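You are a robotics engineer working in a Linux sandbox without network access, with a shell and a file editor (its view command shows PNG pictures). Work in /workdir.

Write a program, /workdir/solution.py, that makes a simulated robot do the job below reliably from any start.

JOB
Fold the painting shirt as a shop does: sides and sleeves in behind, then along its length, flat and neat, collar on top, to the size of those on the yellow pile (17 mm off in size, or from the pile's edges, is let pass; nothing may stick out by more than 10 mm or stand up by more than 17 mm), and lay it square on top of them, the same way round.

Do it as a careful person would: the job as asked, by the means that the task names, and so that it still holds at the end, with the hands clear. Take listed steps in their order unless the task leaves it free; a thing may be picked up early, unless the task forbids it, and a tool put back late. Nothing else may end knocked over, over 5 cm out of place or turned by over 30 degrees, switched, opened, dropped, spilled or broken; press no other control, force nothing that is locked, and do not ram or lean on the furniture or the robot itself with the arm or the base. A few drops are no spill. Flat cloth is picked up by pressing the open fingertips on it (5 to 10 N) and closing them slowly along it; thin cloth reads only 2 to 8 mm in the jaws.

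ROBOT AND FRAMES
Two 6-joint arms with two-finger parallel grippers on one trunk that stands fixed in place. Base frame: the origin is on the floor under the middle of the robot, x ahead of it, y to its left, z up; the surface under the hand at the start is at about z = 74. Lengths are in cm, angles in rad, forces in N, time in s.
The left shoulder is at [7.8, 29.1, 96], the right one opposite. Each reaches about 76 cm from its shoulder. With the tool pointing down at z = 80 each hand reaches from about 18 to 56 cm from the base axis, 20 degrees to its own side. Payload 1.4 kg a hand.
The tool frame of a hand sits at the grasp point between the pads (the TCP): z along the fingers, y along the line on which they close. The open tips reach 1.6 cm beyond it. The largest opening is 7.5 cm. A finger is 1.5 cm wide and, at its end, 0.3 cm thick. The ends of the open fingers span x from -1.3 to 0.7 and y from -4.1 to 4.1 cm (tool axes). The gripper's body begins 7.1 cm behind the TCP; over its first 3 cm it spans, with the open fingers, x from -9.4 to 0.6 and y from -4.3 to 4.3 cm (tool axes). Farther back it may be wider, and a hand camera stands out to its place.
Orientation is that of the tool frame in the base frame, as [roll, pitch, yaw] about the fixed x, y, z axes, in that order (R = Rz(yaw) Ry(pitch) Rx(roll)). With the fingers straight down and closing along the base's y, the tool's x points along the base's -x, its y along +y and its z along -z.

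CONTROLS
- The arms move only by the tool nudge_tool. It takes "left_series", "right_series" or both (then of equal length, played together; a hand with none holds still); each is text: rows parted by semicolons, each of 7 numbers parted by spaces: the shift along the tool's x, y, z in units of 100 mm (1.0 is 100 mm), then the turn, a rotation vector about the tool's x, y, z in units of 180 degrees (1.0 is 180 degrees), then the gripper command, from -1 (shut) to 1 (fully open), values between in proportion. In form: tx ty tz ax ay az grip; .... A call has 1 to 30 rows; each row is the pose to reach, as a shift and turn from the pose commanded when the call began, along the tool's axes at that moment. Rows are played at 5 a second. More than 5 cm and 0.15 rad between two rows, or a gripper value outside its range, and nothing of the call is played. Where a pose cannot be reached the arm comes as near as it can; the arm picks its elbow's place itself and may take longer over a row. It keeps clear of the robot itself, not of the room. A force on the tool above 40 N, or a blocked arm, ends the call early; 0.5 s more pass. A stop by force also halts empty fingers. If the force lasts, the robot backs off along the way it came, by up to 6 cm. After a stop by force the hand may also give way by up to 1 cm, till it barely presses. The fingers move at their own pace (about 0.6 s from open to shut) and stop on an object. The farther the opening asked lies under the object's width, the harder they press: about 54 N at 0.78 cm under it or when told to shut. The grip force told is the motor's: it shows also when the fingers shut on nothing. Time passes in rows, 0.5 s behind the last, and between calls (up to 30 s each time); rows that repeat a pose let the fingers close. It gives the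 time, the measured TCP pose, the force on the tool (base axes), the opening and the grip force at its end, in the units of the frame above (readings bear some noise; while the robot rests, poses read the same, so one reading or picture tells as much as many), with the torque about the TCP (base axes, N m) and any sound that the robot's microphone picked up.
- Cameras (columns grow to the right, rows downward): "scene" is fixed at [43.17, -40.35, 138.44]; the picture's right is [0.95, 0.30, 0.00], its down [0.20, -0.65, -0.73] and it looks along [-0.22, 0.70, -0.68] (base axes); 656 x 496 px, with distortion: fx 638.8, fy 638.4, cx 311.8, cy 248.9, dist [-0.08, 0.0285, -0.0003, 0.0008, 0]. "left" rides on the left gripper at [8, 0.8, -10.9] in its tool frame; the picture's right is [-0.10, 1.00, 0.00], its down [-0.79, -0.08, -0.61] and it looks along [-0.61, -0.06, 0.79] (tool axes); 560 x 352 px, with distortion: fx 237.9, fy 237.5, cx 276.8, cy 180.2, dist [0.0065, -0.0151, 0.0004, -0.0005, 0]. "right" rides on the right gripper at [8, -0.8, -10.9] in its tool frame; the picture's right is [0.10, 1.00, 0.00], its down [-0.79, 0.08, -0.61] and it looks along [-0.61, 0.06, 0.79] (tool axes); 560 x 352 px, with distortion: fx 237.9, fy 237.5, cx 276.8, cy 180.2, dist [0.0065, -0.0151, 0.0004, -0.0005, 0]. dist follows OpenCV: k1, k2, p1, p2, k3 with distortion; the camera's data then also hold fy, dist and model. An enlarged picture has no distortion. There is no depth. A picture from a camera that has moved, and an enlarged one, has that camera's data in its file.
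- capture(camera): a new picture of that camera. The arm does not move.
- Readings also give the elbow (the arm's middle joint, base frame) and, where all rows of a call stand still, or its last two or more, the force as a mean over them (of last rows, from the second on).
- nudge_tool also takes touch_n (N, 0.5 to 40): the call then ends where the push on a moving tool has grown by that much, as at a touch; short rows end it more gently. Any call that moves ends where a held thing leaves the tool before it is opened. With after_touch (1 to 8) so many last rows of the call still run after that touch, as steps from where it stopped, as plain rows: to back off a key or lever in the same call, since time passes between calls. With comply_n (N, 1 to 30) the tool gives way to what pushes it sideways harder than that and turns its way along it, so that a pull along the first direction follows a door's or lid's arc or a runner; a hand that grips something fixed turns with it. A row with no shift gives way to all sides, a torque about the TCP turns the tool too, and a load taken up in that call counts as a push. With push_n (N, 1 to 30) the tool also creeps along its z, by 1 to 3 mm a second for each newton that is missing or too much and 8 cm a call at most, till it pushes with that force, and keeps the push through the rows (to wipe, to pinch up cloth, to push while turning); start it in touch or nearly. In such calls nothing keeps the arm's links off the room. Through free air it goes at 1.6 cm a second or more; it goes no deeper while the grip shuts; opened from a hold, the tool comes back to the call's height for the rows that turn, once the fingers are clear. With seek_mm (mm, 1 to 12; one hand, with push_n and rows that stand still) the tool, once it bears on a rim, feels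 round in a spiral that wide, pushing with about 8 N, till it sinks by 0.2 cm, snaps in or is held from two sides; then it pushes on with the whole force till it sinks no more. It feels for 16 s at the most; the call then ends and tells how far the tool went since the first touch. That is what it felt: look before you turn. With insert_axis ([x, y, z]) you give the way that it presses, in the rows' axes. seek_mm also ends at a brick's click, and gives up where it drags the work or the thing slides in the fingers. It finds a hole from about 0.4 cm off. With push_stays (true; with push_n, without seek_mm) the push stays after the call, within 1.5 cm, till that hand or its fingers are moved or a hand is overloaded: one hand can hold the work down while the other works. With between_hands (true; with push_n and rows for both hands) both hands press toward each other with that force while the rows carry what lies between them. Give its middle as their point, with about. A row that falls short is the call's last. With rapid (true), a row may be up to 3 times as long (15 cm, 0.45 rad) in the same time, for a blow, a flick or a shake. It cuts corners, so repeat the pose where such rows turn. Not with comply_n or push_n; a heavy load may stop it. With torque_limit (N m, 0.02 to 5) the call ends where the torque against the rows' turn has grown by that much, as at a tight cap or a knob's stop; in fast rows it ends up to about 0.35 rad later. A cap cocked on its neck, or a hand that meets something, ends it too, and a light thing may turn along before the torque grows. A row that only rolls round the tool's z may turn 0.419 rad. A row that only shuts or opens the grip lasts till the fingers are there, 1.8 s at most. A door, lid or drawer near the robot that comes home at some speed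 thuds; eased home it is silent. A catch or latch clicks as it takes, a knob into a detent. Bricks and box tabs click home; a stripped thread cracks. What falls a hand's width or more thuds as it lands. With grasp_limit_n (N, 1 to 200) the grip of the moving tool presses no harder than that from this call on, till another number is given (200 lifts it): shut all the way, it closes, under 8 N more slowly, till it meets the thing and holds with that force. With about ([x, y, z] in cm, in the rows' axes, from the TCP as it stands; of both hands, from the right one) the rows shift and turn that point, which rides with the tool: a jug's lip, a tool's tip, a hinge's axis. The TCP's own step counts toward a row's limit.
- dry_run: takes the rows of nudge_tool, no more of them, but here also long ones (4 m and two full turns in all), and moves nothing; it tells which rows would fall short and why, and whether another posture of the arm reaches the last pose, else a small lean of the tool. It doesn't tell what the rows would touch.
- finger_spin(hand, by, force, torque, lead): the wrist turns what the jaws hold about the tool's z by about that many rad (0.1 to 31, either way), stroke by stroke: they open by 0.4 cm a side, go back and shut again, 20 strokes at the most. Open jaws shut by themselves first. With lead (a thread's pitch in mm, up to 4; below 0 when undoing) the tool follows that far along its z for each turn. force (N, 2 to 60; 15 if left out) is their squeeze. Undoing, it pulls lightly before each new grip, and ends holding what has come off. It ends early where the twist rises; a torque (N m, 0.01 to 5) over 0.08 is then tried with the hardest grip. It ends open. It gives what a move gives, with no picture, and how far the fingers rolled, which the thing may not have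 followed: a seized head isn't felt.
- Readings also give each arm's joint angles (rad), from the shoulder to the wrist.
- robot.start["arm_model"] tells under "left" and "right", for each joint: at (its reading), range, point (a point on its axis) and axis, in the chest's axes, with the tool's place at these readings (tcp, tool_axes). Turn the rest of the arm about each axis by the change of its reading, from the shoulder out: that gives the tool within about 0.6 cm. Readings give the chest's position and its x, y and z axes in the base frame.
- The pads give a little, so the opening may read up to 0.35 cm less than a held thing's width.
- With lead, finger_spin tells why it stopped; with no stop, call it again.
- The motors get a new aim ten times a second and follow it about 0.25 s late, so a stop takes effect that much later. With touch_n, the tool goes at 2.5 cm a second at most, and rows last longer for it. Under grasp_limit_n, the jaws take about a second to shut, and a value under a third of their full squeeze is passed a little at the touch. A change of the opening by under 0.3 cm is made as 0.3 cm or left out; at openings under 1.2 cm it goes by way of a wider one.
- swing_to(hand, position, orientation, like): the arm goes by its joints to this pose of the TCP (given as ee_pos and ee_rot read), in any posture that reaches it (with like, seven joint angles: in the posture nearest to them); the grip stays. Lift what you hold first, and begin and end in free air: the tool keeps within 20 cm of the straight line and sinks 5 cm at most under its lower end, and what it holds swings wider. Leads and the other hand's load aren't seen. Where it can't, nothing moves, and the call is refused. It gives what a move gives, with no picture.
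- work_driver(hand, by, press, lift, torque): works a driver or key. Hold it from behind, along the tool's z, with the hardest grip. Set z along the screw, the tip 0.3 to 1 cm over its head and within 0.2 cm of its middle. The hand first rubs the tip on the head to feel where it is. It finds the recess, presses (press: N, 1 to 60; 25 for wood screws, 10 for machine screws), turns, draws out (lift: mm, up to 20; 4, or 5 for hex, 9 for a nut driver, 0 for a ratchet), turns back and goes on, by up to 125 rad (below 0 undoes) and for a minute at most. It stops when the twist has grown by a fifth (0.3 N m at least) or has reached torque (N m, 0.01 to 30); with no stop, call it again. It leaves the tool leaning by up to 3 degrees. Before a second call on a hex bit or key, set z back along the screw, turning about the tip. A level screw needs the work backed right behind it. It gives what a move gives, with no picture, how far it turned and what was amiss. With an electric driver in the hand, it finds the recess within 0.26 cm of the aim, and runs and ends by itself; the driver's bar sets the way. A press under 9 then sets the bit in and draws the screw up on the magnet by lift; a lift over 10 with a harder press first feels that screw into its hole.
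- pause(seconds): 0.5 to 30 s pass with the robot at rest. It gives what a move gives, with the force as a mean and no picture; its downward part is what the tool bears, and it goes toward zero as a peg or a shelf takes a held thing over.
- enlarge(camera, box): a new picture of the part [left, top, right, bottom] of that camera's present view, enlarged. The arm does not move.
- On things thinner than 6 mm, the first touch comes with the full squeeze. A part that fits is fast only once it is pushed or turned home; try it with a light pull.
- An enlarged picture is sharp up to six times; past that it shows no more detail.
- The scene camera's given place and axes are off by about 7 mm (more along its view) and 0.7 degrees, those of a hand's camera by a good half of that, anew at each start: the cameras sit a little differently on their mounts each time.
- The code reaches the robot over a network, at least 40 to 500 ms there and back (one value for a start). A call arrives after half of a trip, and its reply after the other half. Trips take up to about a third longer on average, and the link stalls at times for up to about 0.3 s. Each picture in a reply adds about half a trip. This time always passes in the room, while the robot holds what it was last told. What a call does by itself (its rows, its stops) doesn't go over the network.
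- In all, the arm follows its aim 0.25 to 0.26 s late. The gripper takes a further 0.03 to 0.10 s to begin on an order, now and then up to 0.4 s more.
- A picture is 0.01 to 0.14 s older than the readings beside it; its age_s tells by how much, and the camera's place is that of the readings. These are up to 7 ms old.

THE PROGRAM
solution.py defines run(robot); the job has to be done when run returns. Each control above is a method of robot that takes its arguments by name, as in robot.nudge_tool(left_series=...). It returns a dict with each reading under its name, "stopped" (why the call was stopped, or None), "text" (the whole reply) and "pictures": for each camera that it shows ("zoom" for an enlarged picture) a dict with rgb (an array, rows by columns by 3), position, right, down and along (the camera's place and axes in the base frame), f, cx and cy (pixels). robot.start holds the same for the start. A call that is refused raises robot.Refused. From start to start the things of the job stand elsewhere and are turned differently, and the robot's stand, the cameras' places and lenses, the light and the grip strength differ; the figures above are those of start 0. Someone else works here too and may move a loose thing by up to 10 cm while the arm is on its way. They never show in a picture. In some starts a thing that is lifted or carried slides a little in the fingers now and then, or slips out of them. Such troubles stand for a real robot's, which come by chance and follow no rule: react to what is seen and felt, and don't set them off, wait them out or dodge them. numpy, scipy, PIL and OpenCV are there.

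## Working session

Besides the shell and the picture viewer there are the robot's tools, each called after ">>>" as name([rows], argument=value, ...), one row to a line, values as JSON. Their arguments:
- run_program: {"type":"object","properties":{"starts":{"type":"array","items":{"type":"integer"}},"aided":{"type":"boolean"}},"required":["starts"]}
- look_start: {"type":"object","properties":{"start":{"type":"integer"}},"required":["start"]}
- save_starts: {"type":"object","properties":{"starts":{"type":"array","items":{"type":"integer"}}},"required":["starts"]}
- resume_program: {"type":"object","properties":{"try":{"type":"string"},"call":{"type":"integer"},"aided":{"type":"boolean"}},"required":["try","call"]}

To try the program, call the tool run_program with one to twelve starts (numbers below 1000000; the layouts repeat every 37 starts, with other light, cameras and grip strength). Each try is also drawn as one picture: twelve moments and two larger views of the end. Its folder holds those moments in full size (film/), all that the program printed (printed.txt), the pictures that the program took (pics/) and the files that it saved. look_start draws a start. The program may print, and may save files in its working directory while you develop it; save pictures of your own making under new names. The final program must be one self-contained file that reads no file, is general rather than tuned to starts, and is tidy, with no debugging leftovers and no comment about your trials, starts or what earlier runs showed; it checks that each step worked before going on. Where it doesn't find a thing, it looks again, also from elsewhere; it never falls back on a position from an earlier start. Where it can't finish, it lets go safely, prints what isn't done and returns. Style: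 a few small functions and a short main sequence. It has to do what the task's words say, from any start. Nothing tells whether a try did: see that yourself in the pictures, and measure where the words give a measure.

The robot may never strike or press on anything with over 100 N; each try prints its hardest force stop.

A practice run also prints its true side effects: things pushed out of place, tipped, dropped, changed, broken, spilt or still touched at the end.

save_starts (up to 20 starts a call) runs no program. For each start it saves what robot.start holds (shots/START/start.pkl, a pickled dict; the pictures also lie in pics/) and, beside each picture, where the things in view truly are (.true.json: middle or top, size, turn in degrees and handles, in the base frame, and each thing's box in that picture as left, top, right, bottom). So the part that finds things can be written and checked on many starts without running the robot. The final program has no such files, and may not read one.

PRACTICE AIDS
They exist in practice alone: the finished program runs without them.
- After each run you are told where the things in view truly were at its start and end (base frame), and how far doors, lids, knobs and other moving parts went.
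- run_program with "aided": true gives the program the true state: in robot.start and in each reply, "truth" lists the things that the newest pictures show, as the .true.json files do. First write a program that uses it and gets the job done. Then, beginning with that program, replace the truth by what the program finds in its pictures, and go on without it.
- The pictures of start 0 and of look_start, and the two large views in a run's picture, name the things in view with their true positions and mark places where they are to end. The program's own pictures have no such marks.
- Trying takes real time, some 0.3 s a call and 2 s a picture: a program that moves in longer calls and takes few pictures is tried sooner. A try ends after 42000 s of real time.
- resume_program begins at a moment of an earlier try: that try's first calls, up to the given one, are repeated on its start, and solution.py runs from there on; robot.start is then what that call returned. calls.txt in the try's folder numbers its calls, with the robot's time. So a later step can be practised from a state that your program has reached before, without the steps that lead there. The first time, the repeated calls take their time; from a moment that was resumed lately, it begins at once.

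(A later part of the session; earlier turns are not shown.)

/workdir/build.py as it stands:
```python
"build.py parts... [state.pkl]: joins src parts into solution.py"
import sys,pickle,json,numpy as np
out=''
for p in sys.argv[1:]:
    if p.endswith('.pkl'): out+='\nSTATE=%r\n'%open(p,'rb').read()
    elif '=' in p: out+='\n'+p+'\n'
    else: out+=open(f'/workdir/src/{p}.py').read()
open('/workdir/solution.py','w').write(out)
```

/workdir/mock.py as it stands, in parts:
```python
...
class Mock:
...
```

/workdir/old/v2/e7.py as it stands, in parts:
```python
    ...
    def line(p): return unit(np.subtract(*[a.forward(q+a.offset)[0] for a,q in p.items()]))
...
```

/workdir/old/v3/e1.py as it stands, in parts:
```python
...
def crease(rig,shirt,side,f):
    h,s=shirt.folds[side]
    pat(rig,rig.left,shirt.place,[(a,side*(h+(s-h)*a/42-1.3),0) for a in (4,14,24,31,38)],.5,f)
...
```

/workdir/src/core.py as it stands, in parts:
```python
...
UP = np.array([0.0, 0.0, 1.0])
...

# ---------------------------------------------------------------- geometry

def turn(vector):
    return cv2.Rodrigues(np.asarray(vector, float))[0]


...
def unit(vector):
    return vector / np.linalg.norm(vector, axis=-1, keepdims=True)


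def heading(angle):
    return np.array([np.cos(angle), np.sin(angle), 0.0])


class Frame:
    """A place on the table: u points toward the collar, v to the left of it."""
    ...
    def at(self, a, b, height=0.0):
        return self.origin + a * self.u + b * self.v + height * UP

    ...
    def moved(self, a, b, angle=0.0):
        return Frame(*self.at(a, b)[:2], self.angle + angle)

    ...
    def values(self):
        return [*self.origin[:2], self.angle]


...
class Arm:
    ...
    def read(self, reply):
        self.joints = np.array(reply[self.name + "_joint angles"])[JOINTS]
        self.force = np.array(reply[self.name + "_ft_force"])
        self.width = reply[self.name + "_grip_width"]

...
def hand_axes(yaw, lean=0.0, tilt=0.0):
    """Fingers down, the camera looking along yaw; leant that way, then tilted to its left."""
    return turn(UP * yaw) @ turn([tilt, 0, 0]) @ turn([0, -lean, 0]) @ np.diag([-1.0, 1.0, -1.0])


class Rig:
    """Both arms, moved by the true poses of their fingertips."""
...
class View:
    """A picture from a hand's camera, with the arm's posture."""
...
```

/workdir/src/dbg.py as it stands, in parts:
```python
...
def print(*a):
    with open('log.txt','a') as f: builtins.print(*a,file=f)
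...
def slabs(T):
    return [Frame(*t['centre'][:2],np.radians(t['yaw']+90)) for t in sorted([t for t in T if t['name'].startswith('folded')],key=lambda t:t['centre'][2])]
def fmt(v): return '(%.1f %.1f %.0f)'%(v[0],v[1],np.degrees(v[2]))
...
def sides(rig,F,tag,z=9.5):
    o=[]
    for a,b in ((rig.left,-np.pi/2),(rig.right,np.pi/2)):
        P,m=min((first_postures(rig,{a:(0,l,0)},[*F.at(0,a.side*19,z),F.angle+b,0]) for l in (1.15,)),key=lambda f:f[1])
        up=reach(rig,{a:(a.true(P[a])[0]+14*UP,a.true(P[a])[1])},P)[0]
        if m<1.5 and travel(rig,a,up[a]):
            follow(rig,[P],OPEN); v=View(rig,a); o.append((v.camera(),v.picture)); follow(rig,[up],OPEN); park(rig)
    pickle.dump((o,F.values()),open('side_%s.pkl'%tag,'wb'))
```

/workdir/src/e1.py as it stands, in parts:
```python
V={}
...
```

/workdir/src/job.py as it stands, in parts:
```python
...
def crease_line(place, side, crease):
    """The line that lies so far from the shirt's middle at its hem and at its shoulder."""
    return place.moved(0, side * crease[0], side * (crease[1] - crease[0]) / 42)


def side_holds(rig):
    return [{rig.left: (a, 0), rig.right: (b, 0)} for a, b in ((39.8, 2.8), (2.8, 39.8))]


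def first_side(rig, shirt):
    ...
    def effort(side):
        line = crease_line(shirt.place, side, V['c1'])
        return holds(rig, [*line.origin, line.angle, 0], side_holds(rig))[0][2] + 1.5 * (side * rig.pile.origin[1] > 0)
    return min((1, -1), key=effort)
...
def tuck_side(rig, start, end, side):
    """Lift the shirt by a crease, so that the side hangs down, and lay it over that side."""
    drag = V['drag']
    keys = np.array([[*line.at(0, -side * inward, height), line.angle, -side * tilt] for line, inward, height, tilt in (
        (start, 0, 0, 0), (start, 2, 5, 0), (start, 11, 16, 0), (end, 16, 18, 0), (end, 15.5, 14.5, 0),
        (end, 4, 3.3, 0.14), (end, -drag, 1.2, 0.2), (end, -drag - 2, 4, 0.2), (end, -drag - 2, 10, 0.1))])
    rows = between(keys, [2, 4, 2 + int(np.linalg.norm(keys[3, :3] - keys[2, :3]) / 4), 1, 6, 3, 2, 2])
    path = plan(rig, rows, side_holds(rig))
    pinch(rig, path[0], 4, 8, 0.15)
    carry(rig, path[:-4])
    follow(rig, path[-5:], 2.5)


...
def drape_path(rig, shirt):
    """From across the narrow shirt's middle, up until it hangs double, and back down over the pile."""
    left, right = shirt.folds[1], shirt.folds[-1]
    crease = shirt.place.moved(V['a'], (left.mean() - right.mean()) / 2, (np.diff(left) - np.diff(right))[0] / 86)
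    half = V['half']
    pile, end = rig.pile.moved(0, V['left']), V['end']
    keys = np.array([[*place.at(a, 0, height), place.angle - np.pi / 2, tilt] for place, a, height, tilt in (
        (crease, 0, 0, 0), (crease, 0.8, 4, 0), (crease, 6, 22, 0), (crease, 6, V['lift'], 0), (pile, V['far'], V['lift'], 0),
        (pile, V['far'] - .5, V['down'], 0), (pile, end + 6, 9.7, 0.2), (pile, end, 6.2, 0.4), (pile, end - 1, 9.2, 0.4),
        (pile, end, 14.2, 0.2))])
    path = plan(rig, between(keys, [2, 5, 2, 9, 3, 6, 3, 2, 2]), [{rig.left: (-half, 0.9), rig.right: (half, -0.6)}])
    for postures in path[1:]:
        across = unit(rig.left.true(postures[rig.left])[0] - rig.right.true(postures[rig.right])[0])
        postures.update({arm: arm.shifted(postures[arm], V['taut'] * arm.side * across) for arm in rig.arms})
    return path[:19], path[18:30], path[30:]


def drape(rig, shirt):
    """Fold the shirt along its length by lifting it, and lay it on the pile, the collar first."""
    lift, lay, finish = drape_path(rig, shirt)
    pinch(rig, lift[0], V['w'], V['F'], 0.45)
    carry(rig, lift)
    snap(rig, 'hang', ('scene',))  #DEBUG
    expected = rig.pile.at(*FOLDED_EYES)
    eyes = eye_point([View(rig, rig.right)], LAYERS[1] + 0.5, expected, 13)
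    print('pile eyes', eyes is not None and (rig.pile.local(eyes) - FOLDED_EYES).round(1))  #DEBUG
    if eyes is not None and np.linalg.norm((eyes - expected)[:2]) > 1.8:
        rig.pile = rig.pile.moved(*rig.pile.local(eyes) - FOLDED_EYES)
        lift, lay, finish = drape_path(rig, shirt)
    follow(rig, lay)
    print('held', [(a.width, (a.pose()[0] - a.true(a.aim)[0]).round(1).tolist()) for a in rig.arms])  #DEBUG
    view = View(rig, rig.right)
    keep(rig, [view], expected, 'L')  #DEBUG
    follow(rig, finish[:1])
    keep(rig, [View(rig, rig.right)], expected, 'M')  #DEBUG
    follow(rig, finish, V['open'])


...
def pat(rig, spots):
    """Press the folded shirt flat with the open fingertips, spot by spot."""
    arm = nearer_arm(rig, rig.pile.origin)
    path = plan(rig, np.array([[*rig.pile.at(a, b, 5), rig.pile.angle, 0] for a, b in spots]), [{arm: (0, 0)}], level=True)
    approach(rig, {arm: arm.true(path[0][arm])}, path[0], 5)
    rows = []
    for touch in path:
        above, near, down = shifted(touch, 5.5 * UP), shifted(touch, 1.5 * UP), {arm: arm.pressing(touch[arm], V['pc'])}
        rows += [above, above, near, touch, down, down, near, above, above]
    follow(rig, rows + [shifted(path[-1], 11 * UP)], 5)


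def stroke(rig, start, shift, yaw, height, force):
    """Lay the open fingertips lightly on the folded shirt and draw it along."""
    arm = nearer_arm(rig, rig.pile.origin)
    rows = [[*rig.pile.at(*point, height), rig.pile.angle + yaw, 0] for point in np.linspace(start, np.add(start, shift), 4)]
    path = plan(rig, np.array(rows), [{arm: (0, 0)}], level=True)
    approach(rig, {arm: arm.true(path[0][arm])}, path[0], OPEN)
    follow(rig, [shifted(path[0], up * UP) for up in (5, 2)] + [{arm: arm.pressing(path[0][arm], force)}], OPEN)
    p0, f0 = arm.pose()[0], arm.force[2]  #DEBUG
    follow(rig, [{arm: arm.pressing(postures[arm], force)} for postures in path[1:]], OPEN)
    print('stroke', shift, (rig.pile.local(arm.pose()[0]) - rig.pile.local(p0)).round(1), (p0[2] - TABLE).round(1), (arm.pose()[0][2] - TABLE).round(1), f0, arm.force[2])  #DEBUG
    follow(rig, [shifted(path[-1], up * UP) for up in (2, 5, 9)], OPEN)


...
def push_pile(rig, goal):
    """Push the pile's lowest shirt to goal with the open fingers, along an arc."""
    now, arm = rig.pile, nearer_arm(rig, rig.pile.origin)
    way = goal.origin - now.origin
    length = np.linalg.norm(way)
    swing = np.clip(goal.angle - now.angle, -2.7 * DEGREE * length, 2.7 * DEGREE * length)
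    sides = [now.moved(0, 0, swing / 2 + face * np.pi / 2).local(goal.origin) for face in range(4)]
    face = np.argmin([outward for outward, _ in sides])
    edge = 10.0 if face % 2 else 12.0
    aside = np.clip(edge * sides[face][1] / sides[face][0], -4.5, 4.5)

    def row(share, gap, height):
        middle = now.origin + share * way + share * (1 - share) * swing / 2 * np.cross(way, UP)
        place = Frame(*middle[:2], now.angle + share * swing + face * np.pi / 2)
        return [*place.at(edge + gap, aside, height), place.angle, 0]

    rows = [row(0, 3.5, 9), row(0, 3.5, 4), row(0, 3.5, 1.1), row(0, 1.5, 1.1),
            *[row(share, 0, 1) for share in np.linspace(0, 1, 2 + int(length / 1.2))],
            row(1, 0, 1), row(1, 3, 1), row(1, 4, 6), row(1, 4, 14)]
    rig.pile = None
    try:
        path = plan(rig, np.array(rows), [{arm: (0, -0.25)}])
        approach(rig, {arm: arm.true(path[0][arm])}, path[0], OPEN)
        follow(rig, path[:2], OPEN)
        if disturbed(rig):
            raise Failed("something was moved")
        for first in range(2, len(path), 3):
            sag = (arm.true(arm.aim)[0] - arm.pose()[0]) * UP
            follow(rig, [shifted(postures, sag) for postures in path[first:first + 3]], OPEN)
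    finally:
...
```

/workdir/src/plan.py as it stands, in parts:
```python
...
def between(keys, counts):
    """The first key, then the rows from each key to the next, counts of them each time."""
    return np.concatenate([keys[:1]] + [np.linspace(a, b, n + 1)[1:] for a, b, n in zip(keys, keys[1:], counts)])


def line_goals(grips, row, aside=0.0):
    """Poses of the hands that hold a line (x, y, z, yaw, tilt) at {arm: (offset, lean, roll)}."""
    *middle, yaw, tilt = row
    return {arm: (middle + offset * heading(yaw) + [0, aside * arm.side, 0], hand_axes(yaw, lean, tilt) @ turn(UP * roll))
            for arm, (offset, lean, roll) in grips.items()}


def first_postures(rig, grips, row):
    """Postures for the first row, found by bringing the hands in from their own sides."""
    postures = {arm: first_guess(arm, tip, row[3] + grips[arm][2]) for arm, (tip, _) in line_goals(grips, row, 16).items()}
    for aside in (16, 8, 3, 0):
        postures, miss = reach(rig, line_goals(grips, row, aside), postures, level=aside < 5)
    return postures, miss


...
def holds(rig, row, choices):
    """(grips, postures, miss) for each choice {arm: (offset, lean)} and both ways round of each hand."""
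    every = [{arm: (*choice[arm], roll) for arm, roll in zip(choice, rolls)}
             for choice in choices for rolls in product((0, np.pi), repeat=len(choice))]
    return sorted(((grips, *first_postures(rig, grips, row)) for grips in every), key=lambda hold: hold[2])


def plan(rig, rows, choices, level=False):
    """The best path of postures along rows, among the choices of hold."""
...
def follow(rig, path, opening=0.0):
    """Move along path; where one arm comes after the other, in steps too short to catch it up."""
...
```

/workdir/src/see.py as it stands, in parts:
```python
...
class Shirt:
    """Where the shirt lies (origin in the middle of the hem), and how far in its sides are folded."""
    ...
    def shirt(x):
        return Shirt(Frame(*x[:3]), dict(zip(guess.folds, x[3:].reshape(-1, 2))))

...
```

View /workdir/pics/m.png

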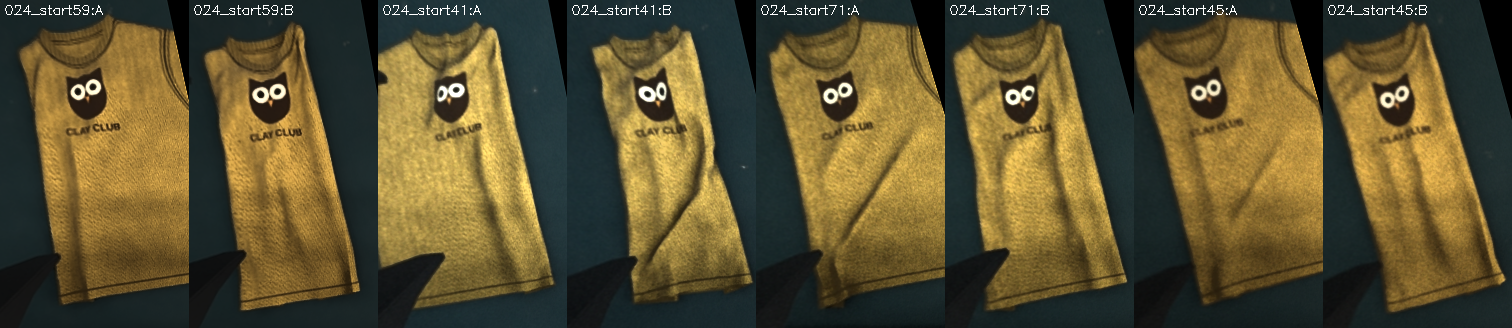

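```bash
cd /workdir && export OMP_NUM_THREADS=1 && cat > ed.py <<'E'
def sub(p,a,b):
    p='/workdir/src/%s.py'%p; t=open(p).read(); assert t.count(a)==1,(p,a,t.count(a)); open(p,'w').write(t.replace(a,b))
def cut(p,a,z,b):
    p='/workdir/src/%s.py'%p; t=open(p).read(); i=t.index(a); j=t.index(z,i) if z else len(t); open(p,'w').write(t[:i]+b+t[j:])
E
python - <<'E'
from ed import *
cut('plan','def line_goals','def first_postures','''def line(middle, yaw, tilt=0.0, slope=0.0, taut=0.0):
    """A row of a plan: a line that the hands hold, pulling it taut by so much at each end."""
    return np.array([*middle, yaw, tilt, slope, taut])


def line_goals(grips, row, aside=0.0):
    """Poses of the hands that hold the line at {arm: (offset from its middle, lean, roll)}."""
    *middle, yaw, tilt, slope, taut = row
    along = unit(heading(yaw) + slope * UP)
    return {arm: (middle + (offset + np.sign(offset) * taut) * along + [0, aside * arm.side, 0],
                  hand_axes(yaw, lean, tilt) @ turn(UP * roll)) for arm, (offset, lean, roll) in grips.items()}


''')
sub('job','return place.moved(0, side * crease[0], side * (crease[1] - crease[0]) / 42)','return place.moved(21.3, side * np.mean(crease), side * (crease[1] - crease[0]) / 42)')
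sub('job','return [{rig.left: (a, 0), rig.right: (b, 0)} for a, b in ((39.8, 2.8), (2.8, 39.8))]','return [{rig.left: (a, 0), rig.right: (-a, 0)} for a in (18.5, -18.5)]')
sub('job','''        line = crease_line(shirt.place, side, V['c1'])
        return holds(rig, [*line.origin, line.angle, 0], side_holds(rig))''','''        crease = crease_line(shirt.place, side, V['c1'])
        return holds(rig, line(crease.origin, crease.angle), side_holds(rig))''')
cut('job',"    drag = V['drag']","    path = plan(rig, rows, side_holds",'''    drag, t, k, h, b = V['drag'], V['st'], V['slope'], V['high'], V['back']
    keys = [line(place.at(-back, -side * inward, height - 13 * slope), place.angle, -side * tilt, slope, taut)
            for place, inward, back, height, tilt, slope, taut in (
        (start, 0, 0, 0, 0, 0, 0), (start, 2, 0, 5, 0, 0, t), (start, 11, 0, h - 2, 0, k, t), (end, 16, b, h, 0, k, t), (end, 15.5, b, 14.5, 0, k, t),
        (end, 4, 0, 3.3, 0.14, 0, t), (end, -drag, 0, 1.2, 0.2, 0, t), (end, -drag - 2, 0, 4, 0.2, 0, t), (end, -drag - 2, 0, 10, 0.1, 0, 0))]
    rows = between(keys, [2, 4, 2 + int(np.linalg.norm((keys[3] - keys[2])[:3]) / 4), 1, 6, 3, 2, 2])
''')
cut('job',"    keys = np.array([[*place.at(a, 0, height), place.angle - np.pi / 2","def drape(",'''    keys = [line(crease.origin, crease.angle - np.pi / 2)]
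    keys += [line(place.at(a, 0, height), place.angle - np.pi / 2, tilt, taut=V['taut']) for place, a, height, tilt in (
        (crease, 0.8, 4, 0), (crease, 6, 22, 0), (crease, 6, V['lift'], 0), (pile, V['far'], V['lift'], 0),
        (pile, V['far'] - .5, V['down'], 0), (pile, end + 6, 9.7, 0.2), (pile, end, 6.2, 0.4), (pile, end - 1, 9.2, 0.3),
        (pile, end + 1, 14.2, 0.1))]
    path = plan(rig, between(keys, [2, 5, 2, 9, 3, 6, 3, 2, 2]), [{rig.left: (-half, 0.9), rig.right: (half, -0.6)}])
    return path[:19], path[18:31], path[30:]


''')
sub('job',"[:2]) > 1.8:","[:2]) > 3.5:")
cut('job',"    view = View(rig, rig.right)","    follow(rig, finish, V","")
sub('job',"np.array([[*rig.pile.at(a, b, 5), rig.pile.angle, 0] for a, b in spots])","[line(rig.pile.at(a, b, 5), rig.pile.angle) for a, b in spots]")
cut('job','def stroke(','# ------','')
sub('job',"    aside = np.clip(edge * sides[face][1] / sides[face][0], -4.5, 4.5)\n","")
cut('job',"    sides = [now.moved","    edge = 10.0","    face = min(range(4), key=lambda face: way @ heading(now.angle + swing / 2 + face * np.pi / 2))\n")
sub('job',"return [*place.at(edge + gap, aside, height), place.angle, 0]","return line(place.at(edge + gap, 0, height), place.angle)")
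sub('job',"np.array(rows), [{arm: (0, -0.25)}]","rows, [{arm: (0, -0.25)}]")
sub('dbg',"[*F.at(0,a.side*19,z),F.angle+b,0]","line(F.at(0,a.side*19,z),F.angle+b)")
E
python build.py core plan see job dbg e1; cat > t8.py <<'E'
import mock, solution as s, numpy as np, sys
m=mock.Mock(23); rig=s.Rig(m); s.V.update(s.BASE,half=4); sh=s.Shirt(s.Frame(22,4,.17),{1:np.array([8.,8]),-1:np.array([8.,8])})
for x in map(float,sys.argv[1:]):
  for y in (-26,-23,-20):
    print('\n',x,y,end=': ')
    for a in (-10,0,10): rig.pile=s.Frame(x,y,np.radians(a)); s.drape_path(rig,sh)
E
(python t8.py 29 31 > m1.txt & python t8.py 33 36 > m2.txt; wait); cat m1.txt m2.txt; python - <<'E'
import mock, solution as s
print()
for i in range(37):
    mock.Mock(i); print(i,s.fmt(s.slabs(s.TRUTH[0])[1].values()),end=' ')
E
```

```text
 29.0 -26: 0.8/1.9@30 g4 | 0.6/2.9@30 g5 | 0.6/2.4@30 g5 | 
 29.0 -23: 0.8/1.9@30 g4 | 0.6/2.9@30 g4 | 0.6/2.3@30 g5 | 
 29.0 -20: 0.8/1.9@30 g4 | 0.9/2.2@30 g5 | 0.6/2.3@30 g5 | 
 31.0 -26: 0.6/1.9@30 g5 | 0.6/2.1@30 g5 | 0.6/1.6@30 g5 | 
 31.0 -23: 0.6/1.9@30 g5 | 0.6/2.1@30 g5 | 0.6/1.7@30 g5 | 
 31.0 -20: 0.6/1.9@30 g5 | 0.8/1.8@30 g4 | 1.2/1.6@30 g5 | 
 33.0 -26: 0.6/1.4@30 g5 | 0.6/1.0@31 g5 | 0.6/1.3@30 g5 | 
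 33.0 -23: 0.6/1.4@30 g5 | 0.6/1.0@31 g5 | 0.8/1.3@30 g5 | 
 33.0 -20: 0.6/1.4@30 g5 | 1.3/1.3@0 g2 | 0.8/1.5@32 g4 | 
 36.0 -26: 0.6/0.7@18 g5 | 0.6/0.6@0 g5 | 0.6/0.8@18 g5 | 
 36.0 -23: 0.6/0.6@0 g5 | 0.6/0.6@0 g5 | 0.6/0.7@18 g5 | 
 36.0 -20: 1.0/1.0@0 g4 | 1.3/1.3@0 g2 | 1.1/2.0@34 g3 | 
0 (33.4 -36.1 -24) 1 (41.3 -46.1 -13) 2 (32.7 -49.2 5) 3 (36.2 -46.3 -16) 4 (38.6 -28.6 30) 5 (40.0 -48.8 -24) 6 (44.1 -38.4 -5) 7 (32.8 -21.8 -1) 8 (34.0 -45.3 -30) 9 (33.3 -33.7 9) 10 (37.6 -37.9 17) 11 (49.5 -32.7 12) 12 (42.4 -41.3 -18) 13 (37.8 -43.6 12) 14 (45.3 -45.6 -24) 15 (38.0 -46.0 0) 16 (31.0 -31.7 0) 17 (34.7 -46.4 -17) 18 (45.1 -35.5 -7) 19 (40.7 -43.8 22) 20 (36.1 -37.0 3) 21 (41.0 -35.5 30) 22 (32.9 -40.6 -22) 23 (31.0 -32.4 0) 24 (29.8 -37.6 9) 25 (35.4 -41.6 13) 26 (31.2 -41.9 15) 27 (39.0 -41.1 -3) 28 (37.7 -42.9 22) 29 (31.8 -35.1 -19) 30 (33.6 -38.9 6) 31 (37.5 -32.8 6) 32 (33.0 -45.5 -27) 33 (34.3 -43.5 -2) 34 (34.5 -37.1 -16) 35 (39.8 -34.8 -12) 36 (44.0 -39.5 26) 
```

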